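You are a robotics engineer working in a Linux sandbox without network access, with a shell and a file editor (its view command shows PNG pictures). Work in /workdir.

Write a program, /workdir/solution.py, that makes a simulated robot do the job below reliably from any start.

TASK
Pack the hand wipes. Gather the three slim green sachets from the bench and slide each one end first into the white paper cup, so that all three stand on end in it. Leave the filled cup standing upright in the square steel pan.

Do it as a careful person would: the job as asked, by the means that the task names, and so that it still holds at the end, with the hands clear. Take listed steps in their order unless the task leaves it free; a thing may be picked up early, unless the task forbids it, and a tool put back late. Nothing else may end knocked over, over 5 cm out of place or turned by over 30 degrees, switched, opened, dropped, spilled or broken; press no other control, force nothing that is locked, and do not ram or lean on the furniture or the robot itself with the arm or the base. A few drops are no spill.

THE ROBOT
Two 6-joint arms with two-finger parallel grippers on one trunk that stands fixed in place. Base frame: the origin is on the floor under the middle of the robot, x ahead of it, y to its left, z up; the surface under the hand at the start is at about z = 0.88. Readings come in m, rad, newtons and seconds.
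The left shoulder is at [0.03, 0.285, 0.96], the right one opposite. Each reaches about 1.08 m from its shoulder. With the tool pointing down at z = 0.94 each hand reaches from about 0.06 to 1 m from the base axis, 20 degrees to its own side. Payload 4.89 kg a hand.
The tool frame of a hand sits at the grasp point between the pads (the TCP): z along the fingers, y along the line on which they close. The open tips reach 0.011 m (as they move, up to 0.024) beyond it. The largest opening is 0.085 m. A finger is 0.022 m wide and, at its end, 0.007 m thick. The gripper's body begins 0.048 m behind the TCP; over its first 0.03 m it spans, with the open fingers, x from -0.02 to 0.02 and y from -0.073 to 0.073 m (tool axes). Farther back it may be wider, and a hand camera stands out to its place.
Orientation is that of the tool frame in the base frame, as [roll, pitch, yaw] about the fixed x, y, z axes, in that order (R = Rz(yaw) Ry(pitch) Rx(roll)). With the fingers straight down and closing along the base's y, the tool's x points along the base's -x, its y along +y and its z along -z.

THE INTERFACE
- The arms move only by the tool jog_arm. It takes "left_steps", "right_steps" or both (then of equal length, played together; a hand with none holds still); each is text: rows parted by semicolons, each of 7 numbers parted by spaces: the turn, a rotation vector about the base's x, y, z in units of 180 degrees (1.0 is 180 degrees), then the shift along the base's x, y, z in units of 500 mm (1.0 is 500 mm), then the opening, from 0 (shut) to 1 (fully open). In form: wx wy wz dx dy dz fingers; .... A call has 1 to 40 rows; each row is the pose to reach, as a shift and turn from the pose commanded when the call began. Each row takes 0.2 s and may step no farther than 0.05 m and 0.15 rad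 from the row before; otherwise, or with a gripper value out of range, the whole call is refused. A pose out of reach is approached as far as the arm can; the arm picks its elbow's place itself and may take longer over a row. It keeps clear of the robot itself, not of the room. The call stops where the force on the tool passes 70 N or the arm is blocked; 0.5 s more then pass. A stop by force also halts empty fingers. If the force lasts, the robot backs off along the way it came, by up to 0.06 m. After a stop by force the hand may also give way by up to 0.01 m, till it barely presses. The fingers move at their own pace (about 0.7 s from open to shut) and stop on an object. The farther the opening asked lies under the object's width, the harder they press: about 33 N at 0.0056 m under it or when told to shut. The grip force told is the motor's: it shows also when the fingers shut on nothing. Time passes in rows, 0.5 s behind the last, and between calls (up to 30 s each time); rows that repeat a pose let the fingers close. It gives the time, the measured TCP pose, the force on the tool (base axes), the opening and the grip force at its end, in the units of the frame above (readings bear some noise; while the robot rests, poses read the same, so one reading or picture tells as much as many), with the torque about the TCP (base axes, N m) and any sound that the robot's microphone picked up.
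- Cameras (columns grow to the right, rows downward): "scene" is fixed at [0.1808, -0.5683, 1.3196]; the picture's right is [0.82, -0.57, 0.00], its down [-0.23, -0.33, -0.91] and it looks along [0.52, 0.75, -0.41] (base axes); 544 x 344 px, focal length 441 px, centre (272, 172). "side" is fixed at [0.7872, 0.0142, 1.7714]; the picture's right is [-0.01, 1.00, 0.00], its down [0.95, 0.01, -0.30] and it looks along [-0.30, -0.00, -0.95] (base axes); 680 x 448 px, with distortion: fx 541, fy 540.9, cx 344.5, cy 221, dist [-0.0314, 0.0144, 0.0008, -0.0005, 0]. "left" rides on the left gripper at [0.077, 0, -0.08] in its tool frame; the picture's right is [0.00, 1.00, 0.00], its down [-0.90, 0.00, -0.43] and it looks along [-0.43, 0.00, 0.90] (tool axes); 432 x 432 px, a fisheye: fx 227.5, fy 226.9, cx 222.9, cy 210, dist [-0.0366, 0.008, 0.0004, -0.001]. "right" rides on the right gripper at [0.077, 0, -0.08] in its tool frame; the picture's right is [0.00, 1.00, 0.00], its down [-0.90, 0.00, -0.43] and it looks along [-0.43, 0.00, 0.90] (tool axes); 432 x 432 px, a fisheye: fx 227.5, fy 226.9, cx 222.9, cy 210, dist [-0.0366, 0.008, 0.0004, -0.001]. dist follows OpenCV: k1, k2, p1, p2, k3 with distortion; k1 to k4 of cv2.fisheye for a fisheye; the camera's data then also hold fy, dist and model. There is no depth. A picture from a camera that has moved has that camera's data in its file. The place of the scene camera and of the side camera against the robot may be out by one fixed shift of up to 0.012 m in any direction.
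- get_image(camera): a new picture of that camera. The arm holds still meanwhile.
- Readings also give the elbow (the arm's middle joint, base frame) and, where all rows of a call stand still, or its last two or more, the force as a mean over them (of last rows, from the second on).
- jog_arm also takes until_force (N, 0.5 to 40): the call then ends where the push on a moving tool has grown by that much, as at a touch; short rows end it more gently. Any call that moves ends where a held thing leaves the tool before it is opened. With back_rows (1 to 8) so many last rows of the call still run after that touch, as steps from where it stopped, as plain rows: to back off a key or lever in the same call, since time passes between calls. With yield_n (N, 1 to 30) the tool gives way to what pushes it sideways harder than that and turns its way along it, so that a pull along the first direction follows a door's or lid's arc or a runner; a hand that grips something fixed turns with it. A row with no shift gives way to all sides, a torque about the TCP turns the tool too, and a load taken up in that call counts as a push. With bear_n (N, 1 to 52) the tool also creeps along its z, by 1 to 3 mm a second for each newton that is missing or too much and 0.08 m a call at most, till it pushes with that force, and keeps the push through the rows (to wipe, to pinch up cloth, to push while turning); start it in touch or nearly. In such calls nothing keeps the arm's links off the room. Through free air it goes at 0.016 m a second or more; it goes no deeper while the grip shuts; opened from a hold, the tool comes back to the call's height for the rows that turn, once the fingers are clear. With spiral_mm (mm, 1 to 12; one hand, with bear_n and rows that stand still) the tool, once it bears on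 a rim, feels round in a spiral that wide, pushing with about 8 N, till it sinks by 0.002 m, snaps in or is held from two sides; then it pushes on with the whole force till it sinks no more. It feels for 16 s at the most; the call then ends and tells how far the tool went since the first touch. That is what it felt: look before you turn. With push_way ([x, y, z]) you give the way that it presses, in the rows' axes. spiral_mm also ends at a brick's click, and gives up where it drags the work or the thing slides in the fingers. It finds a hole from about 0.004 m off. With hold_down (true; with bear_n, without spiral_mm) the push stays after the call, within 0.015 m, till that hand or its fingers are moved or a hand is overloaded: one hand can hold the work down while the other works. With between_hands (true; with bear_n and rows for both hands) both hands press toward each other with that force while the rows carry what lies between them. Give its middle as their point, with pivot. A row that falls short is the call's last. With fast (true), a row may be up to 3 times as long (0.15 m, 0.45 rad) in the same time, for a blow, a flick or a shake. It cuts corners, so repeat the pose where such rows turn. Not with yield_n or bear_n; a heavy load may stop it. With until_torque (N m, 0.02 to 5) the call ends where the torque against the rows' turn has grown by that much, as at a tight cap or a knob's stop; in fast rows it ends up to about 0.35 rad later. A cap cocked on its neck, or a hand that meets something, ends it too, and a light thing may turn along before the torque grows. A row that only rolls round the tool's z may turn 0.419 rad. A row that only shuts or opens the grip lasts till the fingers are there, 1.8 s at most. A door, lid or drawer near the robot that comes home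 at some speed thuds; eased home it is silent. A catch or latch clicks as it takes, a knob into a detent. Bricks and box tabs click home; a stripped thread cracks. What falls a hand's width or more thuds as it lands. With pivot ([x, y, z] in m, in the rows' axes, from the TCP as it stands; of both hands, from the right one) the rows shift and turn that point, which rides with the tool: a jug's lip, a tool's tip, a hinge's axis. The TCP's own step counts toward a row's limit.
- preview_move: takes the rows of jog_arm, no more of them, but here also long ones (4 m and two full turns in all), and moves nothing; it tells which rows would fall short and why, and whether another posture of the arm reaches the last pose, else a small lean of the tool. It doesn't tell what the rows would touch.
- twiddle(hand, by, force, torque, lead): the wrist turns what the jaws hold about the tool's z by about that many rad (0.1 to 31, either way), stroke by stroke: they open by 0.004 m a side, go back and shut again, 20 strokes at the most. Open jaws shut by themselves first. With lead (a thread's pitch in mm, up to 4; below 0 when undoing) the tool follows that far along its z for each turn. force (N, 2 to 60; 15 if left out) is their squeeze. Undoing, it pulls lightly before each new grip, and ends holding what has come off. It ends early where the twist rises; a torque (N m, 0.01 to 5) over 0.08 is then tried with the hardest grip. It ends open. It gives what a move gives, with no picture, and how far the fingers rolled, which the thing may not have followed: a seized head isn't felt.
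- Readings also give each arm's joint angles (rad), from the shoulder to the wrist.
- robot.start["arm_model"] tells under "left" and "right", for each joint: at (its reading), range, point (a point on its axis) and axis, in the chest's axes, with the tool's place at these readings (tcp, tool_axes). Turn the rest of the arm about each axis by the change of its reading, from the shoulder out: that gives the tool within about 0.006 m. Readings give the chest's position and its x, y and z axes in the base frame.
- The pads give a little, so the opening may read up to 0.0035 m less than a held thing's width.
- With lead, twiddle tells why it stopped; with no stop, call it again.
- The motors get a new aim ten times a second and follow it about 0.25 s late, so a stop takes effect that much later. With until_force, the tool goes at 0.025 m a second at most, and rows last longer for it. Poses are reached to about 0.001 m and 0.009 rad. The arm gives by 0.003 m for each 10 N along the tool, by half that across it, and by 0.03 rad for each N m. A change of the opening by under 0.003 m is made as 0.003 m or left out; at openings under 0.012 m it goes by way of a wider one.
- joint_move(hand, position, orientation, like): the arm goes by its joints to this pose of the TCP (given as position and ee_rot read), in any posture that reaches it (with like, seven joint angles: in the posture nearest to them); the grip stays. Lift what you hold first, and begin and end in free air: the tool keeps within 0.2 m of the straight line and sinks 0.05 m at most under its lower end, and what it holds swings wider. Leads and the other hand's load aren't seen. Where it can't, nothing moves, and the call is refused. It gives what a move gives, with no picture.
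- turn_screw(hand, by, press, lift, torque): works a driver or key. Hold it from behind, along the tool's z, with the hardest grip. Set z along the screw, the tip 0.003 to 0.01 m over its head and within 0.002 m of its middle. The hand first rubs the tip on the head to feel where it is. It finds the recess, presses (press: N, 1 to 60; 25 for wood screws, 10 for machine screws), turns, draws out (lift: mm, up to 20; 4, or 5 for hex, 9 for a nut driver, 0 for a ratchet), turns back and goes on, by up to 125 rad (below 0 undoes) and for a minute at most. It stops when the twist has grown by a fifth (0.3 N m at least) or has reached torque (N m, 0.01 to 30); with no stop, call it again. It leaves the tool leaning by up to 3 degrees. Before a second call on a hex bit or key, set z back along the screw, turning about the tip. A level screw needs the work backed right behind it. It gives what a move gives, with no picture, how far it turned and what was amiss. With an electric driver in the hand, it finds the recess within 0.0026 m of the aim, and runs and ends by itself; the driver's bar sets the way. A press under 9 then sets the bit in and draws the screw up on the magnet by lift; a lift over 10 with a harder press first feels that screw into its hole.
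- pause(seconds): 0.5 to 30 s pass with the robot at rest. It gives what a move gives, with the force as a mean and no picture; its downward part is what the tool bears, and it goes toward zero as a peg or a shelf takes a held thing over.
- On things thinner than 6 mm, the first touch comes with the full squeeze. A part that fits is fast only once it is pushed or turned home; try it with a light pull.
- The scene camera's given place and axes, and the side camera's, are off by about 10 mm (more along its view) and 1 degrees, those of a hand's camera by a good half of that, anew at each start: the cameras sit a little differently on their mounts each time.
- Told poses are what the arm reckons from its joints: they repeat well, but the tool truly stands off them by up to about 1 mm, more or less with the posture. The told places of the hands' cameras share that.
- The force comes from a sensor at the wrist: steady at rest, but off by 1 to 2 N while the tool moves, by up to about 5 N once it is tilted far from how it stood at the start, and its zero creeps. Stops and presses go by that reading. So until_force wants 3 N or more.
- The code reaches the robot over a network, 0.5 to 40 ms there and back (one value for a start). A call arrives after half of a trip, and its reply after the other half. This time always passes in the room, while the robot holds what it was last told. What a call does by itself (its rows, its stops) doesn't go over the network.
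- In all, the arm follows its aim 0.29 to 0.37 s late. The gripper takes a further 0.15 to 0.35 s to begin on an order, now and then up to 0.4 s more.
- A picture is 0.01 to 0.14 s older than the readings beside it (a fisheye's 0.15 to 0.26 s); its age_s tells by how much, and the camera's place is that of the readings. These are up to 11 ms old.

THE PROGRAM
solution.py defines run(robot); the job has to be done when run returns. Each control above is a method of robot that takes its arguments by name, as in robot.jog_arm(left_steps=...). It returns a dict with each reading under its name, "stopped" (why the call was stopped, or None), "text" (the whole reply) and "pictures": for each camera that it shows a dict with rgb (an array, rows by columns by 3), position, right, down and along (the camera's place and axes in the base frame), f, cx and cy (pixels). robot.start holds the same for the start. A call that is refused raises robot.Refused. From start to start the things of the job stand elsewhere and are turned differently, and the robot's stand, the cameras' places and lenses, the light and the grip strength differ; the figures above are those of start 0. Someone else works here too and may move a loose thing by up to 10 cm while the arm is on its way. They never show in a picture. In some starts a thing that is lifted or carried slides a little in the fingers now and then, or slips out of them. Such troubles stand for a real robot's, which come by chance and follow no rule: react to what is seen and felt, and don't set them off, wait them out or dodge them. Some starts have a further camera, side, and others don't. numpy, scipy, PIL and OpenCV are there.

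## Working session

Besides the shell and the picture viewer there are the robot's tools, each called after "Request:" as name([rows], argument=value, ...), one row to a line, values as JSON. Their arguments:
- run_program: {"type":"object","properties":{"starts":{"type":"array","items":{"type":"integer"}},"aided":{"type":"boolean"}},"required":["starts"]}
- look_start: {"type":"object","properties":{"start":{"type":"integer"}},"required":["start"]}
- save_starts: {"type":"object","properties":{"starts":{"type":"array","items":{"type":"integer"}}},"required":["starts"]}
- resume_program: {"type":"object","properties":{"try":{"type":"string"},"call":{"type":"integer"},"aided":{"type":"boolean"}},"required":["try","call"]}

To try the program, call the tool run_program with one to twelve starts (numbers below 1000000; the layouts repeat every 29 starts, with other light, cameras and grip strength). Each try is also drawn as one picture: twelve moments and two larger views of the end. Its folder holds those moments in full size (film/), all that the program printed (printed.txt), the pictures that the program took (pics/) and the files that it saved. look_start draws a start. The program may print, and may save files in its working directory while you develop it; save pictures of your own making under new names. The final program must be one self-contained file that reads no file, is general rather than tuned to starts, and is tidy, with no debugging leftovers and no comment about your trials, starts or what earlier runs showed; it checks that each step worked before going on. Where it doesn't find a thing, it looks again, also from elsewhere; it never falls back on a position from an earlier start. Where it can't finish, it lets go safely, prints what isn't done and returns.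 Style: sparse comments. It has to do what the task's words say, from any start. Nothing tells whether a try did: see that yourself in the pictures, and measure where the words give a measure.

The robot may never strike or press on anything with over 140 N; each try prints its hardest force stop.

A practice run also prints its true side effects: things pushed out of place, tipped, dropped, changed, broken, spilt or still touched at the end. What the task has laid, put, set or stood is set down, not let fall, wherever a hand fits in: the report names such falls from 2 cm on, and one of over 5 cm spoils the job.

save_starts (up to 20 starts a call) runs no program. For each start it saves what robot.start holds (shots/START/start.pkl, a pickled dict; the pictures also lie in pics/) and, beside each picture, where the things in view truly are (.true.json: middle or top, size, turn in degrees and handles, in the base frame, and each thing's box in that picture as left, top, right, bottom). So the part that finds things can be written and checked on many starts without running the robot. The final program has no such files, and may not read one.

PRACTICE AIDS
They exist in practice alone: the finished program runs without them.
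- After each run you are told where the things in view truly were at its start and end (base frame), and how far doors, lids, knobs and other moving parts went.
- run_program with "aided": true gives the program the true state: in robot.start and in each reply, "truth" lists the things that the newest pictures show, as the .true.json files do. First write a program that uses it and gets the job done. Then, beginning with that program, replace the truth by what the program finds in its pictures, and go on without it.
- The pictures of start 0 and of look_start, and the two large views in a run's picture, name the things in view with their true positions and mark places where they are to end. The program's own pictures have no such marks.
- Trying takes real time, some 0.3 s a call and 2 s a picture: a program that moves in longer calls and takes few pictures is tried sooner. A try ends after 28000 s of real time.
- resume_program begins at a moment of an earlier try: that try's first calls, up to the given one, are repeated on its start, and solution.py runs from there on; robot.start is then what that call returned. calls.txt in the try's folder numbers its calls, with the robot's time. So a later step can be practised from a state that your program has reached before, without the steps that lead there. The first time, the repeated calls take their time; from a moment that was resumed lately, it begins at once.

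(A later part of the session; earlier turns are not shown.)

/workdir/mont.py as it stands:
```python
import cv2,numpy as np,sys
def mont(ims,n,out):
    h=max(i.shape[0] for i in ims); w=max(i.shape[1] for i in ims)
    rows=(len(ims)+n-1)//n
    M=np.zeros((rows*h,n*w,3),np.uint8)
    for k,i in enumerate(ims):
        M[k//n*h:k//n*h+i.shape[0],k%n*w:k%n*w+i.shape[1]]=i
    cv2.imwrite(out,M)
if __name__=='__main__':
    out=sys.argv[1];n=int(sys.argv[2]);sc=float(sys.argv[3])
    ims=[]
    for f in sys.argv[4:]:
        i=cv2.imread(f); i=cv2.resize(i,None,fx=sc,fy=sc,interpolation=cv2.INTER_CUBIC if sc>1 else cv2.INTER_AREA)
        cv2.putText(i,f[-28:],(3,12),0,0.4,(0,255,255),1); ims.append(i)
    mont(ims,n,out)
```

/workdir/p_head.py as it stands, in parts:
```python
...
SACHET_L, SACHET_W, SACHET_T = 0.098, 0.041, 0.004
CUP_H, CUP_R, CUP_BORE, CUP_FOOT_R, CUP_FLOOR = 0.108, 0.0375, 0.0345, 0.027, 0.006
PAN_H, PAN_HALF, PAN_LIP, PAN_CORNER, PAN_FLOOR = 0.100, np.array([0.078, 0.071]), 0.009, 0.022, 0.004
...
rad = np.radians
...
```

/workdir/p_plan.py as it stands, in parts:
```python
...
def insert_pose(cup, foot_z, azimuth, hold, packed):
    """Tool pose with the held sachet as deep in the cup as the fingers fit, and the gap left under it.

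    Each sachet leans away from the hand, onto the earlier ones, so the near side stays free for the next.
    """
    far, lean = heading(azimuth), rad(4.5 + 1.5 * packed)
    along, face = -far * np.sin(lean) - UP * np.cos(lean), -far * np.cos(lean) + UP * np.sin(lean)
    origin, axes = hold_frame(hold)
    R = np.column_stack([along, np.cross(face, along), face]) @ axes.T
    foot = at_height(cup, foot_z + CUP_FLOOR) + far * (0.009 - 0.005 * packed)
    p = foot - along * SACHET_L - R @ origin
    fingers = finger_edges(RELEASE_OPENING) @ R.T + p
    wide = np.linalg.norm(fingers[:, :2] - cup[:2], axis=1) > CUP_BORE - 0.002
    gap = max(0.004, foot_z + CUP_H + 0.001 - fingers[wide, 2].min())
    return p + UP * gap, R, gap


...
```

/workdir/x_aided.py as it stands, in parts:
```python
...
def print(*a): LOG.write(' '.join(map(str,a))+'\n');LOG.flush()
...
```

View /workdir/runs/005_start2/film.png

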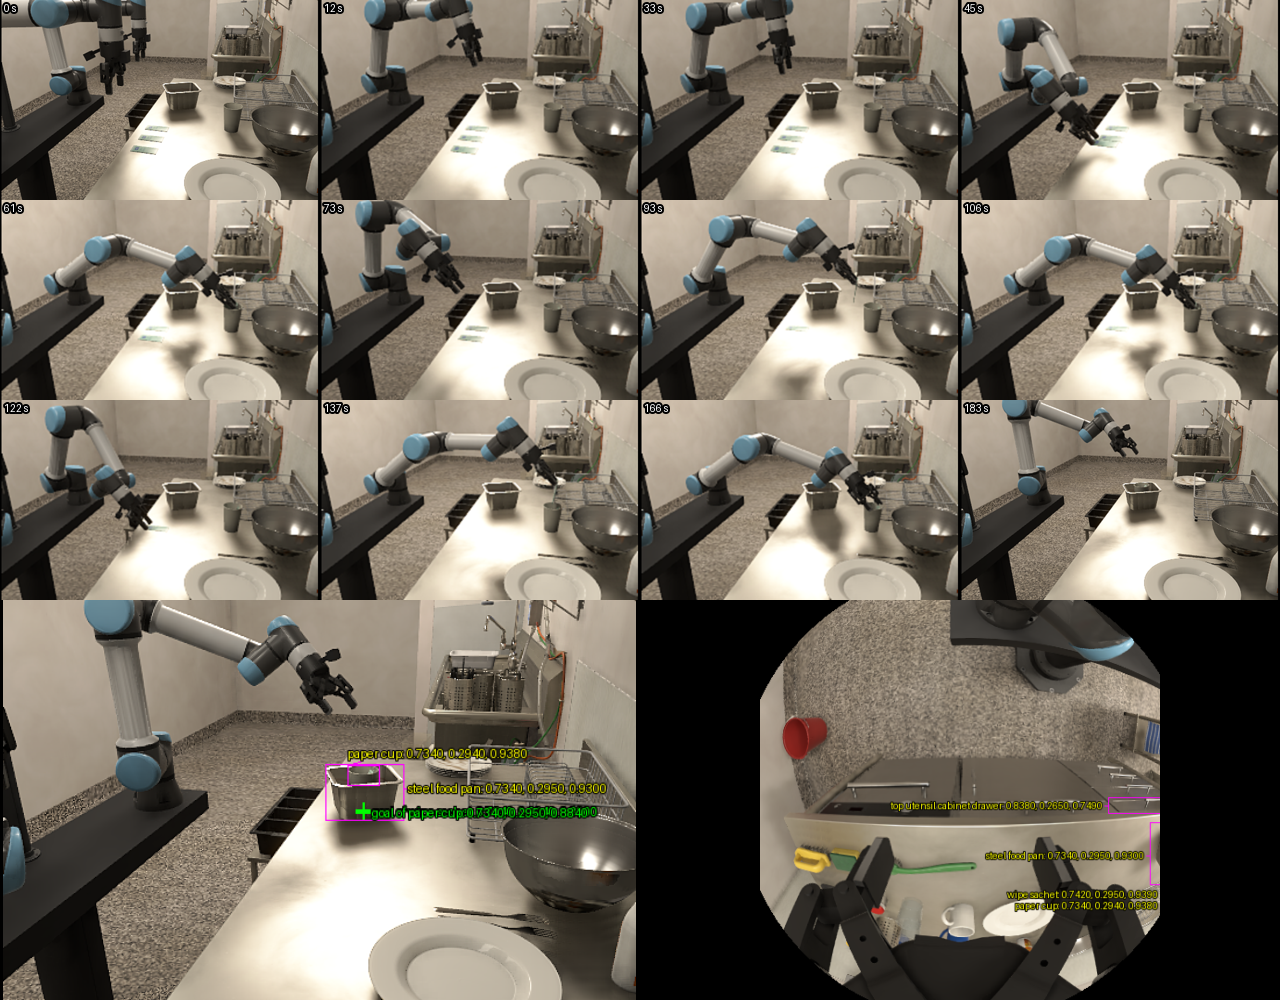

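```bash
cd /workdir; cat > showrec.py <<'E'
import pickle,sys,cv2
from mont import mont
R=pickle.load(open(sys.argv[1]+'/rec.pkl','rb'))
tags=sys.argv[3].split(',');sc=float(sys.argv[4]) if len(sys.argv)>4 else 1
ims=[]
for i,r in enumerate(R):
    if r['arm'] and (r['tag'] in tags or str(i) in tags):
        im=r['pictures'][r['arm']]['rgb'][...,::-1].copy();im=cv2.resize(im,None,fx=sc,fy=sc,interpolation=cv2.INTER_CUBIC if sc>1 else cv2.INTER_AREA);cv2.putText(im,f"{i} {r['tag']}",(3,12),0,0.45,(0,255,255),1);ims.append(im)
mont(ims,int(sys.argv[2]),'v/a.png')
E
python3 showrec.py runs/005_start2 4 v1,v2,v3,v4,v5,v6,20,21,22,23,24,25,26,cuphover,cuplow,cupgrip,panover,final,15,16
```

```text
(no output)
```

View /workdir/v/a.png

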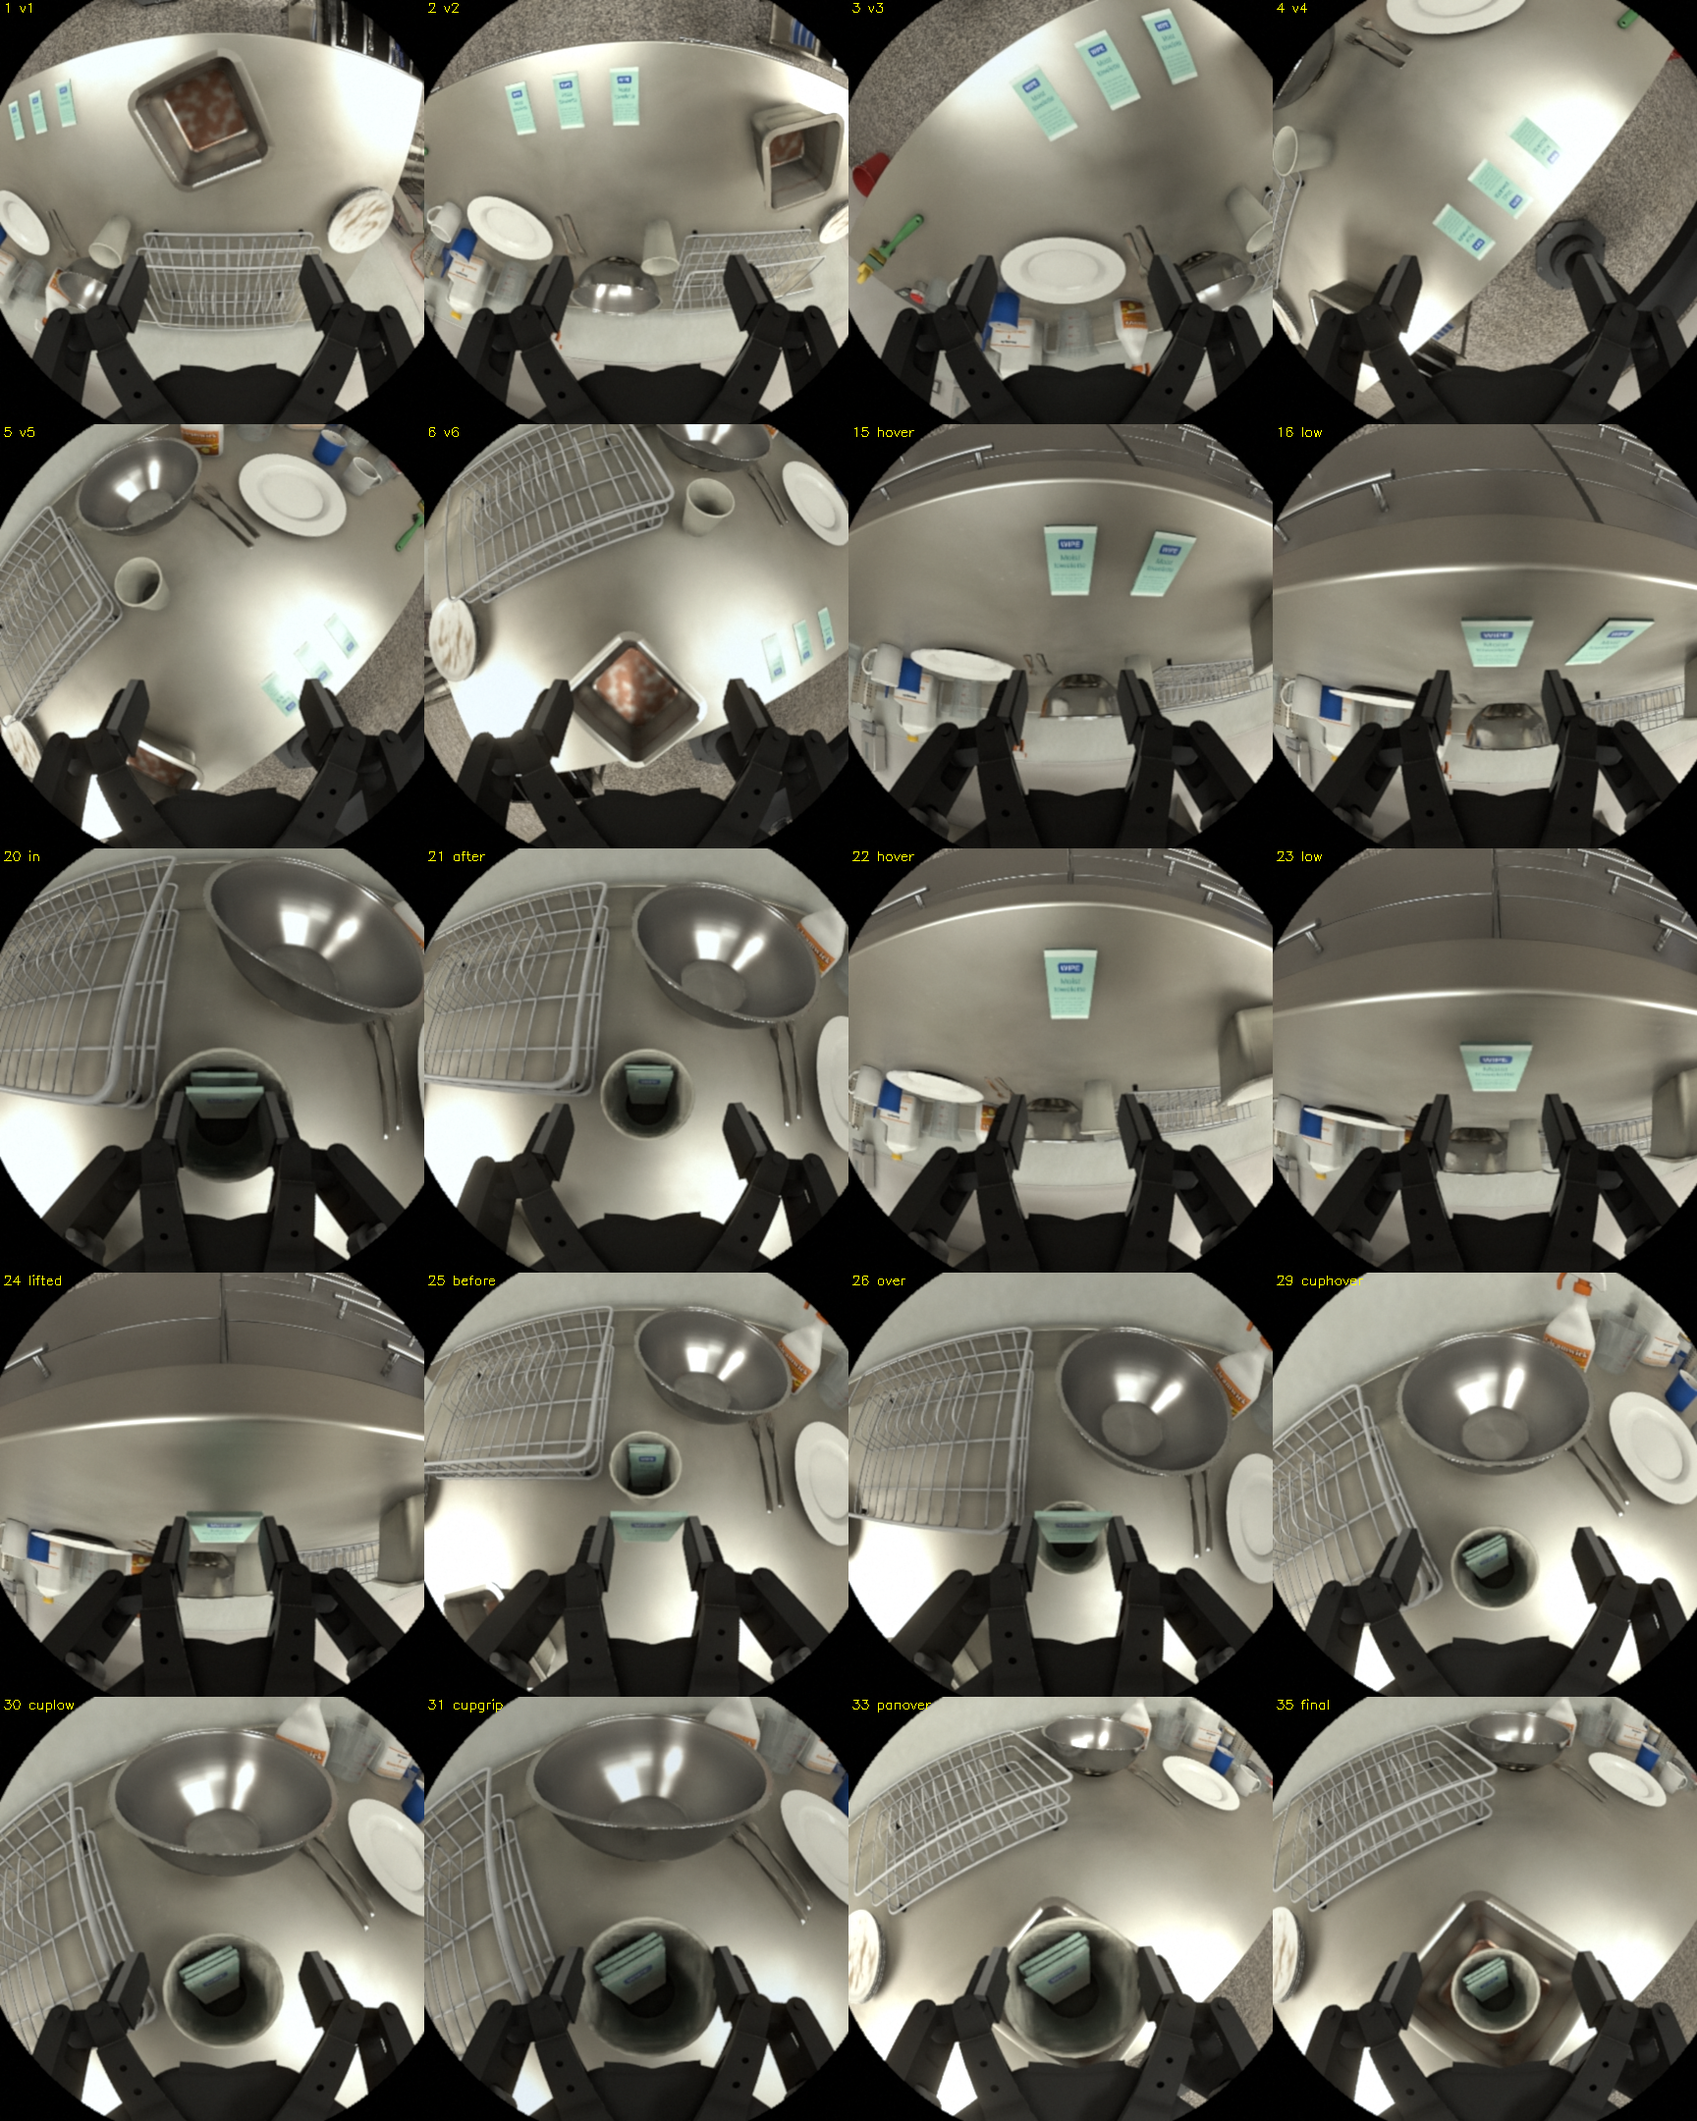

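```bash
cd /workdir; sed -i 's/0.108, 0.0375, 0.0345, 0.027/0.108, 0.0375, 0.033, 0.027/' p_head.py; sed -i 's/rad(4.5 + 1.5 \* packed)/rad(4.5 + 2.25 * packed)/; s/(0.009 - 0.005 \* packed)/(0.007 - 0.0045 * packed)/; s/finger_edges(RELEASE_OPENING)/finger_edges(SACHET_W)/' p_plan.py; cat p_head.py p_arm.py p_plan.py x_aided.py > solution.py; python3 - <<'E'
exec(open('p_head.py').read()+open('p_arm.py').read()+open('p_plan.py').read())
for t in (45,40,32,24,10,0):
  print(t,[round(insert_pose(np.zeros(2),0.88,0,(rad(t),0.007,0),k)[2],4) for k in range(3)])
E
df -h /workdir | tail -1
```

```text
45 [np.float64(0.0144), np.float64(0.0153), np.float64(0.0147)]
40 [np.float64(0.0168), np.float64(0.0161), np.float64(0.017)]
32 [np.float64(0.0193), np.float64(0.0198), np.float64(0.0205)]
24 [np.float64(0.023), np.float64(0.0223), np.float64(0.0229)]
10 [np.float64(0.0286), np.float64(0.0279), np.float64(0.0281)]
0 [np.float64(0.0325), np.float64(0.0319), np.float64(0.0317)]
/dev/vda        252G  1.7G   80G   2% /
```

Request:
run_program(starts=[1,3,4,5,7,10,12,15,17,19,21,25], aided=true)

```text
start 1: the program ran to its end; ended at 170 s after 110 calls; force stops 0; side effects: none; picture: runs/006_start1/film.png
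truly, at the start (base frame, m): wipe sachet middle [0.581, -0.17, 0.882], turned -90.0 degrees; wipes cup top [0.811, 0.084, 0.886], turned -29.0 degrees; wipe sachet middle [0.581, 0.01, 0.882], turned -90.0 degrees; wipe sachet middle [0.581, -0.08, 0.882], turned -90.0 degrees; paper cup middle [0.811, 0.084, 0.934], turned -29.0 degrees; steel pan top [0.637, 0.189, 0.884], turned -91.0 degrees; steel food pan middle [0.637, 0.189, 0.93], turned -91.0 degrees
truly, at the end (base frame, m): wipe sachet middle [0.649, 0.199, 0.939], turned 121.0 degrees; wipes cup top [0.637, 0.189, 0.89], turned -14.0 degrees; wipe sachet middle [0.642, 0.194, 0.939], turned 121.0 degrees; wipe sachet middle [0.645, 0.198, 0.939], turned 121.0 degrees; paper cup middle [0.637, 0.189, 0.938], turned -14.0 degrees; steel pan top [0.637, 0.189, 0.884], turned -91.0 degrees; steel food pan middle [0.637, 0.189, 0.93], turned -91.0 degrees; dish brush middle [0.615, -0.62, 0.9], turned -90.0 degrees; top utensil cabinet drawer middle [0.738, 0.265, 0.749], slid to 0.0 (shut 0.0, open 0.475)
truly, parts that move: supplies cabinet drawer slides from 0 (shut) to 475 (open) mm: 0 at the start, 0 to 0 on the way, 0 at the end; top utensil cabinet drawer slides from 0 (shut) to 475 (open) mm: 0 at the start, 0 to 0 on the way, 0 at the end; second utensil cabinet drawer slides from 0 (shut) to 475 (open) mm: 0 at the start, 0 to 0 on the way, 0 at the end

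start 3: the program ran to its end; ended at 175 s after 111 calls; force stops 0; side effects: none; picture: runs/006_start3/film.png
truly, at the start (base frame, m): wipe sachet middle [0.631, -0.12, 0.882], turned -90.0 degrees; wipes cup top [0.836, 0.27, 0.886], turned -171.0 degrees; wipe sachet middle [0.631, 0.06, 0.882], turned -90.0 degrees; wipe sachet middle [0.631, -0.03, 0.882], turned -90.0 degrees; paper cup middle [0.836, 0.27, 0.934], turned -171.0 degrees; steel pan top [0.776, 0.429, 0.884], turned -103.0 degrees; steel food pan middle [0.776, 0.429, 0.93], turned -103.0 degrees; top utensil cabinet drawer middle [0.788, 0.315, 0.749], slid to 0.0 (shut 0.0, open 0.475)
truly, at the end (base frame, m): wipe sachet middle [0.792, 0.433, 0.939], turned 108.0 degrees; wipes cup top [0.776, 0.429, 0.89], turned -174.0 degrees; wipe sachet middle [0.784, 0.431, 0.939], turned 108.0 degrees; wipe sachet middle [0.788, 0.432, 0.939], turned 108.0 degrees; paper cup middle [0.776, 0.429, 0.938], turned -174.0 degrees; steel pan top [0.776, 0.429, 0.884], turned -103.0 degrees; steel food pan middle [0.776, 0.429, 0.93], turned -103.0 degrees; side plate middle [0.915, 0.719, 0.909], turned -39.0 degrees; side plate middle [0.915, 0.72, 0.902], turned -56.0 degrees; side plate middle [0.915, 0.719, 0.896], turned -73.0 degrees; side plate middle [0.915, 0.72, 0.89], turned -90.0 degrees; dish brush middle [0.665, -0.57, 0.9], turned -90.0 degrees; top utensil cabinet drawer middle [0.788, 0.315, 0.749], slid to 0.0 (shut 0.0, open 0.475); dish rack middle [1.1, 0.39, 0.943], turned -90.0 degrees
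truly, parts that move: top utensil cabinet drawer slides from 0 (shut) to 475 (open) mm: 0 at the start, 0 to 0 on the way, 0 at the end; supplies cabinet drawer slides from 0 (shut) to 475 (open) mm: 0 at the start, 0 to 0 on the way, 0 at the end; second utensil cabinet drawer slides from 0 (shut) to 475 (open) mm: 0 at the start, 0 to 0 on the way, 0 at the end

start 4: the program ran to its end; ended at 182 s after 111 calls; force stops 0; side effects: none; picture: runs/006_start4/film.png
truly, at the start (base frame, m): wipe sachet middle [0.631, -0.12, 0.882], turned -90.0 degrees; wipes cup top [0.812, 0.038, 0.886], turned 83.0 degrees; wipe sachet middle [0.631, 0.06, 0.882], turned -90.0 degrees; wipe sachet middle [0.631, -0.03, 0.882], turned -90.0 degrees; paper cup middle [0.812, 0.038, 0.934], turned 83.0 degrees; steel pan top [0.723, 0.275, 0.884], turned -168.0 degrees; steel food pan middle [0.723, 0.275, 0.93], turned -168.0 degrees; top utensil cabinet drawer middle [0.788, 0.315, 0.749], slid to 0.0 (shut 0.0, open 0.475)
truly, at the end (base frame, m): wipe sachet middle [0.741, 0.281, 0.939], turned 110.0 degrees; wipes cup top [0.723, 0.275, 0.89], turned 92.0 degrees; wipe sachet middle [0.714, 0.273, 0.938], turned 109.0 degrees; wipe sachet middle [0.718, 0.274, 0.938], turned 109.0 degrees; paper cup middle [0.723, 0.275, 0.938], turned 92.0 degrees; steel pan top [0.723, 0.275, 0.884], turned -168.0 degrees; steel food pan middle [0.723, 0.275, 0.93], turned -168.0 degrees; dish brush middle [0.665, -0.57, 0.9], turned -90.0 degrees; top utensil cabinet drawer middle [0.788, 0.315, 0.749], slid to 0.0 (shut 0.0, open 0.475)
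truly, parts that move: top utensil cabinet drawer slides from 0 (shut) to 475 (open) mm: 0 at the start, 0 to 0 on the way, 0 at the end; supplies cabinet drawer slides from 0 (shut) to 475 (open) mm: 0 at the start, 0 to 0 on the way, 0 at the end; second utensil cabinet drawer slides from 0 (shut) to 475 (open) mm: 0 at the start, 0 to 0 on the way, 0 at the end

start 5: the program ran to its end; ended at 170 s after 110 calls; force stops 0; side effects: none; picture: runs/006_start5/film.png
truly, at the start (base frame, m): wipe sachet middle [0.581, -0.22, 0.882], turned -90.0 degrees; wipes cup top [0.779, 0.022, 0.886], turned -46.0 degrees; wipe sachet middle [0.581, -0.04, 0.882], turned -90.0 degrees; wipe sachet middle [0.581, -0.13, 0.882], turned -90.0 degrees; paper cup middle [0.779, 0.022, 0.934], turned -46.0 degrees; steel pan top [0.632, 0.296, 0.884], turned 174.0 degrees; steel food pan middle [0.632, 0.296, 0.93], turned 174.0 degrees; top utensil cabinet drawer middle [0.738, 0.215, 0.749], slid to 0.0 (shut 0.0, open 0.475)
truly, at the end (base frame, m): wipe sachet middle [0.644, 0.308, 0.939], turned 133.0 degrees; wipes cup top [0.632, 0.297, 0.89], turned -1.0 degrees; wipe sachet middle [0.638, 0.3, 0.938], turned 133.0 degrees; wipe sachet middle [0.639, 0.305, 0.938], turned 133.0 degrees; paper cup middle [0.632, 0.297, 0.938], turned -1.0 degrees; steel pan top [0.632, 0.296, 0.884], turned 174.0 degrees; steel food pan middle [0.632, 0.296, 0.93], turned 174.0 degrees; dish brush middle [0.615, -0.67, 0.9], turned -90.0 degrees; top utensil cabinet drawer middle [0.738, 0.215, 0.749], slid to 0.0 (shut 0.0, open 0.475)
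truly, parts that move: top utensil cabinet drawer slides from 0 (shut) to 475 (open) mm: 0 at the start, 0 to 0 on the way, 0 at the end; supplies cabinet drawer slides from 0 (shut) to 475 (open) mm: 0 at the start, 0 to 0 on the way, 0 at the end; second utensil cabinet drawer slides from 0 (shut) to 475 (open) mm: 0 at the start, 0 to 0 on the way, 0 at the end

start 7: the program ran to its end; ended at 174 s after 110 calls; force stops 0; side effects: none; picture: runs/006_start7/film.png
truly, at the start (base frame, m): wipe sachet middle [0.631, -0.17, 0.882], turned -90.0 degrees; wipes cup top [0.798, -0.082, 0.886], turned 12.0 degrees; wipe sachet middle [0.631, 0.01, 0.882], turned -90.0 degrees; wipe sachet middle [0.631, -0.08, 0.882], turned -90.0 degrees; paper cup middle [0.798, -0.082, 0.934], turned 12.0 degrees; steel pan top [0.639, 0.271, 0.884], turned -8.0 degrees; steel food pan middle [0.639, 0.271, 0.93], turned -8.0 degrees; dish brush middle [0.665, -0.62, 0.9], turned -90.0 degrees; mug middle [0.87, -0.55, 0.927], turned -130.0 degrees; dinner plate middle [0.945, -0.33, 0.892], turned -90.0 degrees; supplies cabinet drawer middle [0.787, -0.265, 0.744], slid to 0.0 (shut 0.0, open 0.475); top utensil cabinet drawer middle [0.788, 0.265, 0.749], slid to 0.0 (shut 0.0, open 0.475)
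truly, at the end (base frame, m): wipe sachet middle [0.652, 0.281, 0.939], turned 136.0 degrees; wipes cup top [0.639, 0.271, 0.89], turned 59.0 degrees; wipe sachet middle [0.644, 0.275, 0.939], turned 136.0 degrees; wipe sachet middle [0.647, 0.279, 0.939], turned 136.0 degrees; paper cup middle [0.639, 0.271, 0.938], turned 59.0 degrees; steel pan top [0.639, 0.271, 0.884], turned -8.0 degrees; steel food pan middle [0.639, 0.271, 0.93], turned -8.0 degrees; dish brush middle [0.665, -0.62, 0.9], turned -90.0 degrees; top utensil cabinet drawer middle [0.788, 0.265, 0.749], slid to 0.0 (shut 0.0, open 0.475)
truly, parts that move: supplies cabinet drawer slides from 0 (shut) to 475 (open) mm: 0 at the start, 0 to 0 on the way, 0 at the end; top utensil cabinet drawer slides from 0 (shut) to 475 (open) mm: 0 at the start, 0 to 0 on the way, 0 at the end; second utensil cabinet drawer slides from 0 (shut) to 475 (open) mm: 0 at the start, 0 to 0 on the way, 0 at the end

start 10: the program ran to its end; ended at 177 s after 110 calls; force stops 0; side effects: none; picture: runs/006_start10/film.png
truly, at the start (base frame, m): wipe sachet middle [0.581, -0.12, 0.882], turned -90.0 degrees; wipes cup top [0.782, -0.059, 0.886], turned -81.0 degrees; wipe sachet middle [0.581, 0.06, 0.882], turned -90.0 degrees; wipe sachet middle [0.581, -0.03, 0.882], turned -90.0 degrees; paper cup middle [0.782, -0.059, 0.934], turned -81.0 degrees; steel pan top [0.646, 0.468, 0.884], turned 179.0 degrees; steel food pan middle [0.646, 0.468, 0.93], turned 179.0 degrees; top utensil cabinet drawer middle [0.738, 0.315, 0.749], slid to 0.0 (shut 0.0, open 0.475); supplies cabinet drawer middle [0.737, -0.215, 0.744], slid to 0.0 (shut 0.0, open 0.475)
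truly, at the end (base frame, m): wipe sachet middle [0.66, 0.477, 0.939], turned 119.0 degrees; wipes cup top [0.647, 0.468, 0.89], turned -50.0 degrees; wipe sachet middle [0.653, 0.473, 0.939], turned 119.0 degrees; wipe sachet middle [0.657, 0.475, 0.939], turned 119.0 degrees; paper cup middle [0.647, 0.468, 0.938], turned -50.0 degrees; steel pan top [0.646, 0.468, 0.884], turned 179.0 degrees; steel food pan middle [0.646, 0.468, 0.93], turned 179.0 degrees; dish brush middle [0.615, -0.57, 0.9], turned -90.0 degrees; top utensil cabinet drawer middle [0.738, 0.315, 0.749], slid to 0.0 (shut 0.0, open 0.475)
truly, parts that move: top utensil cabinet drawer slides from 0 (shut) to 475 (open) mm: 0 at the start, 0 to 0 on the way, 0 at the end; supplies cabinet drawer slides from 0 (shut) to 475 (open) mm: 0 at the start, 0 to 0 on the way, 0 at the end; spray bottle trigger turns from 0 (shut) to 20 (open) degrees: -0 at the start, -0 to -0 on the way, -0 at the end; second utensil cabinet drawer slides from 0 (shut) to 475 (open) mm: 0 at the start, 0 to 0 on the way, 0 at the end

start 12: the program ran to its end; ended at 169 s after 110 calls; force stops 0; side effects: none; picture: runs/006_start12/film.png
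truly, at the start (base frame, m): wipe sachet middle [0.581, -0.12, 0.882], turned -90.0 degrees; wipes cup top [0.811, 0.163, 0.886], turned 62.0 degrees; wipe sachet middle [0.581, 0.06, 0.882], turned -90.0 degrees; wipe sachet middle [0.581, -0.03, 0.882], turned -90.0 degrees; paper cup middle [0.811, 0.163, 0.934], turned 62.0 degrees; steel pan top [0.649, 0.261, 0.884], turned -111.0 degrees; steel food pan middle [0.649, 0.261, 0.93], turned -111.0 degrees; top utensil cabinet drawer middle [0.738, 0.315, 0.749], slid to 0.0 (shut 0.0, open 0.475)
truly, at the end (base frame, m): wipe sachet middle [0.667, 0.263, 0.939], turned 95.0 degrees; wipes cup top [0.649, 0.261, 0.89], turned 56.0 degrees; wipe sachet middle [0.658, 0.263, 0.939], turned 95.0 degrees; wipe sachet middle [0.663, 0.263, 0.939], turned 95.0 degrees; paper cup middle [0.649, 0.261, 0.938], turned 56.0 degrees; steel pan top [0.649, 0.261, 0.884], turned -111.0 degrees; steel food pan middle [0.649, 0.261, 0.93], turned -111.0 degrees; dish brush middle [0.615, -0.57, 0.9], turned -90.0 degrees; top utensil cabinet drawer middle [0.738, 0.315, 0.749], slid to 0.0 (shut 0.0, open 0.475)
truly, parts that move: top utensil cabinet drawer slides from 0 (shut) to 475 (open) mm: 0 at the start, 0 to 0 on the way, 0 at the end; supplies cabinet drawer slides from 0 (shut) to 475 (open) mm: 0 at the start, 0 to 0 on the way, 0 at the end; second utensil cabinet drawer slides from 0 (shut) to 475 (open) mm: 0 at the start, 0 to 0 on the way, 0 at the end

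start 15: the program ran to its end; ended at 175 s after 111 calls; force stops 0; side effects: none; picture: runs/006_start15/film.png
truly, at the start (base frame, m): wipe sachet middle [0.631, -0.17, 0.882], turned -90.0 degrees; wipes cup top [0.835, 0.161, 0.886], turned -124.0 degrees; wipe sachet middle [0.631, 0.01, 0.882], turned -90.0 degrees; wipe sachet middle [0.631, -0.08, 0.882], turned -90.0 degrees; paper cup middle [0.835, 0.161, 0.934], turned -124.0 degrees; steel pan top [0.596, 0.304, 0.884], turned 97.0 degrees; steel food pan middle [0.596, 0.304, 0.93], turned 97.0 degrees
truly, at the end (base frame, m): wipe sachet middle [0.611, 0.308, 0.938], turned 101.0 degrees; wipes cup top [0.596, 0.305, 0.89], turned -124.0 degrees; wipe sachet middle [0.602, 0.308, 0.938], turned 101.0 degrees; wipe sachet middle [0.607, 0.307, 0.938], turned 101.0 degrees; paper cup middle [0.596, 0.305, 0.938], turned -124.0 degrees; steel pan top [0.596, 0.304, 0.884], turned 97.0 degrees; steel food pan middle [0.596, 0.304, 0.93], turned 97.0 degrees; dish brush middle [0.665, -0.62, 0.9], turned -90.0 degrees
truly, parts that move: supplies cabinet drawer slides from 0 (shut) to 475 (open) mm: 0 at the start, 0 to 0 on the way, 0 at the end; top utensil cabinet drawer slides from 0 (shut) to 475 (open) mm: 0 at the start, 0 to 0 on the way, 0 at the end; second utensil cabinet drawer slides from 0 (shut) to 475 (open) mm: 0 at the start, 0 to 0 on the way, 0 at the end

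start 17: the program ran to its end; ended at 170 s after 110 calls; force stops 0; side effects: none; picture: runs/006_start17/film.png
truly, at the start (base frame, m): wipe sachet middle [0.581, -0.17, 0.882], turned -90.0 degrees; wipes cup top [0.744, -0.088, 0.886], turned 89.0 degrees; wipe sachet middle [0.581, 0.01, 0.882], turned -90.0 degrees; wipe sachet middle [0.581, -0.08, 0.882], turned -90.0 degrees; paper cup middle [0.744, -0.088, 0.934], turned 89.0 degrees; steel pan top [0.707, 0.175, 0.884], turned 112.0 degrees; steel food pan middle [0.707, 0.175, 0.93], turned 112.0 degrees; dinner plate middle [0.895, -0.33, 0.892], turned -90.0 degrees; mug middle [0.82, -0.55, 0.927], turned -130.0 degrees; supplies cabinet drawer middle [0.737, -0.265, 0.744], slid to 0.0 (shut 0.0, open 0.475)
truly, at the end (base frame, m): wipe sachet middle [0.723, 0.177, 0.939], turned 87.0 degrees; wipes cup top [0.707, 0.177, 0.89], turned 85.0 degrees; wipe sachet middle [0.714, 0.175, 0.939], turned 87.0 degrees; wipe sachet middle [0.719, 0.18, 0.939], turned 87.0 degrees; paper cup middle [0.707, 0.177, 0.938], turned 85.0 degrees; steel pan top [0.707, 0.175, 0.884], turned 112.0 degrees; steel food pan middle [0.707, 0.175, 0.93], turned 112.0 degrees; dish brush middle [0.615, -0.62, 0.9], turned -90.0 degrees; top utensil cabinet drawer middle [0.738, 0.265, 0.749], slid to 0.0 (shut 0.0, open 0.475)
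truly, parts that move: supplies cabinet drawer slides from 0 (shut) to 475 (open) mm: 0 at the start, 0 to 0 on the way, 0 at the end; top utensil cabinet drawer slides from 0 (shut) to 475 (open) mm: 0 at the start, 0 to 0 on the way, 0 at the end; second utensil cabinet drawer slides from 0 (shut) to 475 (open) mm: 0 at the start, 0 to 0 on the way, 0 at the end

start 19: the program ran to its end; ended at 227 s after 133 calls; force stops 0; side effects: none; picture: runs/006_start19/film.png
truly, at the start (base frame, m): wipe sachet middle [0.631, -0.22, 0.882], turned -90.0 degrees; wipes cup top [0.913, -0.08, 0.886], turned 59.0 degrees; wipe sachet middle [0.631, -0.04, 0.882], turned -90.0 degrees; wipe sachet middle [0.631, -0.13, 0.882], turned -90.0 degrees; paper cup middle [0.913, -0.08, 0.934], turned 59.0 degrees; steel pan top [0.716, 0.161, 0.884], turned -79.0 degrees; steel food pan middle [0.716, 0.161, 0.93], turned -79.0 degrees
truly, at the end (base frame, m): wipe sachet middle [0.728, 0.151, 0.939], turned 52.0 degrees; wipes cup top [0.714, 0.161, 0.89], turned 35.0 degrees; wipe sachet middle [0.706, 0.168, 0.938], turned 54.0 degrees; wipe sachet middle [0.725, 0.154, 0.939], turned -127.0 degrees; paper cup middle [0.714, 0.161, 0.938], turned 35.0 degrees; steel pan top [0.716, 0.161, 0.884], turned -79.0 degrees; steel food pan middle [0.716, 0.161, 0.93], turned -79.0 degrees
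truly, parts that move: supplies cabinet drawer slides from 0 (shut) to 475 (open) mm: 0 at the start, 0 to 0 on the way, 0 at the end; top utensil cabinet drawer slides from 0 (shut) to 475 (open) mm: 0 at the start, 0 to 0 on the way, 0 at the end; spray bottle trigger turns from 0 (shut) to 20 (open) degrees: -0 at the start, -0 to -0 on the way, -0 at the end; second utensil cabinet drawer slides from 0 (shut) to 475 (open) mm: 0 at the start, 0 to 0 on the way, 0 at the end

start 21: the program ran to its end; ended at 173 s after 110 calls; force stops 0; side effects: none; picture: runs/006_start21/film.png
truly, at the start (base frame, m): wipe sachet middle [0.631, -0.17, 0.882], turned -90.0 degrees; wipes cup top [0.839, 0.115, 0.886], turned -9.0 degrees; wipe sachet middle [0.631, 0.01, 0.882], turned -90.0 degrees; wipe sachet middle [0.631, -0.08, 0.882], turned -90.0 degrees; paper cup middle [0.839, 0.115, 0.934], turned -9.0 degrees; steel pan top [0.623, 0.163, 0.884], turned 32.0 degrees; steel food pan middle [0.623, 0.163, 0.93], turned 32.0 degrees; top utensil cabinet drawer middle [0.788, 0.265, 0.749], slid to 0.0 (shut 0.0, open 0.475)
truly, at the end (base frame, m): wipe sachet middle [0.638, 0.166, 0.938], turned 101.0 degrees; wipes cup top [0.624, 0.162, 0.89], turned -8.0 degrees; wipe sachet middle [0.63, 0.163, 0.938], turned 101.0 degrees; wipe sachet middle [0.633, 0.166, 0.938], turned 101.0 degrees; paper cup middle [0.624, 0.162, 0.938], turned -8.0 degrees; steel pan top [0.623, 0.163, 0.884], turned 32.0 degrees; steel food pan middle [0.623, 0.163, 0.93], turned 32.0 degrees; dish brush middle [0.665, -0.62, 0.9], turned -90.0 degrees
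truly, parts that move: top utensil cabinet drawer slides from 0 (shut) to 475 (open) mm: 0 at the start, 0 to 0 on the way, 0 at the end; supplies cabinet drawer slides from 0 (shut) to 475 (open) mm: 0 at the start, 0 to 0 on the way, 0 at the end; second utensil cabinet drawer slides from 0 (shut) to 475 (open) mm: 0 at the start, 0 to 0 on the way, 0 at the end

start 25: the program ran to its end; ended at 173 s after 110 calls; force stops 0; side effects: none; picture: runs/006_start25/film.png
truly, at the start (base frame, m): wipe sachet middle [0.631, -0.17, 0.882], turned -90.0 degrees; wipes cup top [0.844, 0.152, 0.886], turned -10.0 degrees; wipe sachet middle [0.631, 0.01, 0.882], turned -90.0 degrees; wipe sachet middle [0.631, -0.08, 0.882], turned -90.0 degrees; paper cup middle [0.844, 0.152, 0.934], turned -10.0 degrees; steel pan top [0.628, 0.146, 0.884], turned -57.0 degrees; steel food pan middle [0.628, 0.146, 0.93], turned -57.0 degrees
truly, at the end (base frame, m): wipe sachet middle [0.642, 0.146, 0.939], turned 99.0 degrees; wipes cup top [0.628, 0.146, 0.89], turned -8.0 degrees; wipe sachet middle [0.633, 0.148, 0.939], turned 99.0 degrees; wipe sachet middle [0.638, 0.145, 0.939], turned 99.0 degrees; paper cup middle [0.628, 0.146, 0.938], turned -8.0 degrees; steel pan top [0.628, 0.146, 0.884], turned -57.0 degrees; steel food pan middle [0.628, 0.146, 0.93], turned -57.0 degrees; dish brush middle [0.665, -0.62, 0.9], turned -90.0 degrees
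truly, parts that move: supplies cabinet drawer slides from 0 (shut) to 475 (open) mm: 0 at the start, 0 to 0 on the way, 0 at the end; top utensil cabinet drawer slides from 0 (shut) to 475 (open) mm: 0 at the start, 0 to 0 on the way, 0 at the end; second utensil cabinet drawer slides from 0 (shut) to 475 (open) mm: 0 at the start, 0 to 0 on the way, 0 at the end
```

```bash
cd /workdir; grep -h 'MOVE STOP\|SACHET MOVED\|PAN MOVED\|CUP MOVED\|unreach\|insert False\|down False' runs/006*/log.txt -H | grep -v panover| cut -c6-260; echo; grep -h '^cupgrip 0' runs/006*/log.txt | cut -c1-25 | tr '\n' ';'; echo; grep '^in \|^after' runs/006_start4/log.txt | cut -c1-150; echo;  grep -v '^v[1-6]\|^rel\|^touch\|^low' runs/006_start19/log.txt | cut -c1-150 | head -48
```

```text
006_start19/log.txt:   MOVE STOP 91.7 stopped in row 29 (left hand): the held thing left the tool; the commanded pose is now the measured one [ 0.8231 -0.0644  1.1047] 0.0335
006_start25/log.txt:insert False 0.01675748428287971 [-0.0003 -0.0006  0.0028] [-1.0, -1.8, 0.0]
006_start25/log.txt:insert False 0.016050860686163237 [-0.0004 -0.0005  0.0032] [-0.7, -1.5, 0.2]

cupgrip 0.0721 12.2 [1.1,;cupgrip 0.072 13.5 [-0.2,;cupgrip 0.0723 13.4 [-1.6;cupgrip 0.0731 12.8 [-0.2;cupgrip 0.0719 9.0 [0.4, ;cupgrip 0.0732 13.8 [0.4,;cupgrip 0.0725 14.7 [0.7,;cupgrip 0.072 7.4 [-0.7, ;cupgrip 0.0732 18.3 [0.4,;cupgrip 0.0728 17.3 [0.1,;cupgrip 0.0713 8.6 [2.1, ;cupgrip 0.0719 10.6 [-1.4;
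in 62.6 [([0.82, 0.04, 0.951], 100.0, 4), ([0.631, 0.06, 0.882], -90.0, 90), ([0.631, -0.03, 0.882], -90.0, 90)]
after 67.8 [([0.826, 0.041, 0.934], 100.0, 11), ([0.631, 0.06, 0.882], -90.0, 90), ([0.631, -0.03, 0.882], -90.0, 90)]
in 101.2 [([0.828, 0.041, 0.935], 100.0, 8), ([0.631, 0.06, 0.882], -90.0, 90), ([0.821, 0.04, 0.95], 100.0, 2)]
after 106.5 [([0.828, 0.041, 0.935], 100.0, 8), ([0.631, 0.06, 0.882], -90.0, 90), ([0.823, 0.041, 0.935], 101.0, 9)]
in 139.8 [([0.829, 0.042, 0.935], 100.0, 7), ([0.819, 0.04, 0.947], 100.0, 3), ([0.825, 0.041, 0.935], 100.0, 7)]
after 145.0 [([0.828, 0.042, 0.935], 100.0, 7), ([0.82, 0.041, 0.935], 100.0, 7), ([0.824, 0.041, 0.935], 100.0, 7)]

start 0.0 [([0.631, -0.22, 0.882], -90.0, 90), ([0.631, -0.04, 0.882], -90.0, 90), ([0.631, -0.13, 0.882], -90.0, 90)]
again 30.8 [([0.631, -0.22, 0.882], -90.0, 90), ([0.631, -0.04, 0.882], -90.0, 90), ([0.631, -0.13, 0.882], -90.0, 90)]
pick 0 [ 0.631 -0.22   0.   ] cost 0.15 left [  0.  40. -10.] [0.   0.   0.11]
hover 35.4 [([0.631, -0.22, 0.882], -90.0, 90), ([0.631, -0.04, 0.882], -90.0, 90), ([0.631, -0.13, 0.882], -90.0, 90)]
grip 0.0408 18.3 [-2.7, -1.7, 3.2] [ 0.0001  0.0001 -0.0007]
lifted 43.7 [([0.632, -0.22, 0.91], -90.0, 90), ([0.631, -0.04, 0.882], -90.0, 90), ([0.631, -0.13, 0.882], -90.0, 90)]
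before 53.5 [([0.843, -0.067, 1.055], 80.0, 4), ([0.631, -0.04, 0.882], -90.0, 90), ([0.631, -0.13, 0.882], -90.0, 90)]
over 55.6 [([0.921, -0.081, 1.055], 80.0, 4), ([0.631, -0.04, 0.882], -90.0, 90), ([0.631, -0.13, 0.882], -90.0, 90)]
insert True 0.01675748428287971 [0.0002 0.0002 0.0001] [-2.4, -1.3, 0.8]
in 60.2 [([0.921, -0.081, 0.952], 80.0, 4), ([0.631, -0.04, 0.882], -90.0, 90), ([0.631, -0.13, 0.882], -90.0, 90)]
after 65.5 [([0.927, -0.083, 0.934], 78.0, 11), ([0.631, -0.04, 0.882], -90.0, 90), ([0.631, -0.13, 0.882], -90.0, 90)]
pick 1 [ 0.631 -0.13   0.   ] cost 0.15 left [  0.  40. -10.] [0.   0.   0.11]
hover 74.2 [([0.927, -0.083, 0.934], 78.0, 11), ([0.631, -0.04, 0.882], -90.0, 90), ([0.631, -0.13, 0.882], -90.0, 90)]
grip 0.0408 17.9 [-1.7, -1.2, 2.9] [-0.0001  0.     -0.0008]
lifted 82.5 [([0.927, -0.083, 0.934], 78.0, 11), ([0.631, -0.04, 0.882], -90.0, 90), ([0.631, -0.13, 0.91], -90.0, 90)]
   MOVE STOP 91.7 stopped in row 29 (left hand): the held thing left the tool; the commanded pose is now the measured one [ 0.8231 -0.0644  1.1047] 0.
before 91.7 [([0.927, -0.083, 0.934], 78.0, 11), ([0.631, -0.04, 0.882], -90.0, 90), ([0.853, -0.089, 0.882], 173.0, 90)]
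again 99.6 [([0.927, -0.083, 0.934], 78.0, 11), ([0.631, -0.04, 0.882], -90.0, 90), ([0.853, -0.089, 0.882], 173.0, 90)]
pick 1 [ 0.853  -0.089   4.5902] cost 0.86 right [443.  40. -10.] [-0.0061 -0.0496  0.11  ]
hover 110.5 [([0.927, -0.083, 0.934], 78.0, 11), ([0.631, -0.04, 0.882], -90.0, 90), ([0.853, -0.089, 0.882], 173.0, 90)]
grip 0.0408 17.9 [1.5, -1.2, 3.6] [-0.0004  0.     -0.0007]
lifted 119.0 [([0.927, -0.083, 0.934], 78.0, 11), ([0.631, -0.04, 0.882], -90.0, 90), ([0.851, -0.101, 0.91], 173.0, 90)]
before 126.6 [([0.927, -0.083, 0.934], 78.0, 11), ([0.631, -0.04, 0.882], -90.0, 90), ([0.843, -0.068, 1.055], -100.0, 2)]
over 128.6 [([0.927, -0.083, 0.934], 78.0, 11), ([0.631, -0.04, 0.882], -90.0, 90), ([0.922, -0.081, 1.055], -100.0, 2)]
insert True 0.016050860686163237 [ 0.     -0.0001  0.0005] [1.3, 1.8, 2.6]
in 133.3 [([0.929, -0.082, 0.935], 80.0, 9), ([0.631, -0.04, 0.882], -90.0, 90), ([0.922, -0.081, 0.952], -100.0, 2)]
after 139.0 [([0.929, -0.082, 0.935], 80.0, 9), ([0.631, -0.04, 0.882], -90.0, 90), ([0.925, -0.081, 0.935], -100.0, 9)]
pick 2 [ 0.631 -0.04   0.   ] cost 0.45 left [  0.  40. -10.] [0.   0.   0.11]
hover 154.0 [([0.929, -0.082, 0.935], 80.0, 9), ([0.631, -0.04, 0.882], -90.0, 90), ([0.925, -0.081, 0.935], -100.0, 9)]
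grip 0.0408 18.4 [-2.4, -1.7, 4.2] [ 0.0001 -0.0002 -0.0006]
lifted 162.3 [([0.929, -0.082, 0.935], 80.0, 9), ([0.632, -0.039, 0.91], -90.0, 90), ([0.925, -0.081, 0.935], -100.0, 9)]
before 172.1 [([0.929, -0.082, 0.935], 80.0, 9), ([0.839, -0.066, 1.054], 80.0, 7), ([0.925, -0.081, 0.935], -100.0, 9)]
over 174.1 [([0.929, -0.082, 0.935], 80.0, 9), ([0.917, -0.079, 1.053], 80.0, 7), ([0.925, -0.081, 0.935], -100.0, 9)]
insert True 0.016987725520514863 [ 0.0002  0.0011 -0.0001] [-2.2, -1.3, 0.6]
in 178.8 [([0.929, -0.081, 0.935], 80.0, 9), ([0.917, -0.079, 0.951], 80.0, 7), ([0.925, -0.081, 0.935], -100.0, 9)]
after 184.0 [([0.929, -0.081, 0.935], 80.0, 9), ([0.921, -0.079, 0.935], 80.0, 9), ([0.925, -0.081, 0.935], -100.0, 9)]
stow 0.895759309851891 right [  0.  30. -15.]
cuphover 201.8 [([0.929, -0.081, 0.935], 80.0, 9), ([0.921, -0.079, 0.935], 80.0, 9), ([0.925, -0.081, 0.935], -100.0, 9)]
cuplow 203.7 [([0.929, -0.081, 0.935], 80.0, 9), ([0.921, -0.079, 0.935], 80.0, 9), ([0.925, -0.081, 0.935], -100.0, 9)]
down True
cupgrip 0.0732 13.8 [0.4, 0.8, 1.2]
cupgrip 208.7 [([0.929, -0.082, 0.935], 78.0, 8), ([0.92, -0.08, 0.935], 79.0, 9), ([0.924, -0.081, 0.935], -102.0, 9)]
cupup 211.3 [([0.928, -0.081, 1.054], 78.0, 9), ([0.92, -0.079, 1.054], 78.0, 10), ([0.924, -0.081, 1.054], -102.0, 9)]
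0.0732 13.6 [1.1, 0.8, 0.7]
   CUP MOVED panover [ 0.911 -0.078] [0.715 0.162] {'name': 'paper cup', 'centre': [0.715, 0.162, 1.053], 'size': [0.075, 0.075, 0.108], 'yaw': 39.0, 
panover 215.4 [([0.73, 0.153, 1.054], 57.0, 8), ([0.707, 0.168, 1.053], 57.0, 15), ([0.726, 0.155, 1.054], -121.0, 8)]
set False [-0.0006 -0.0004  0.0011] [0.8, 0.9, 1.3]
cupset 220.8 [([0.728, 0.151, 0.939], 53.0, 7), ([0.706, 0.168, 0.938], 54.0, 15), ([0.725, 0.154, 0.939], -127.0, 7)]
```

```bash
cd /workdir; python3 - <<'E'
import pickle,cv2,numpy as np
from mont import mont
ims=[]
for d in ['005_start0','006_start3','006_start10','006_start21']:
    R=pickle.load(open(f'runs/{d}/rec.pkl','rb'))
    def g(tag,n=0): return [r for r in R if r['tag']==tag][n]['pictures'][[r for r in R if r['tag']==tag][n]['arm']]['rgb'][...,::-1]
    for im,(x,y) in [(g('hover'),(165,85)),(g('before',1),(165,165)),(g('over',1),(165,215)),(g('after',2),(165,200))]:
        ims.append(cv2.resize(im[y:y+120,x:x+120],None,fx=3.4,fy=3.4,interpolation=cv2.INTER_CUBIC))
mont(ims,4,'v/a.png')
E
```

```text
(no output)
```

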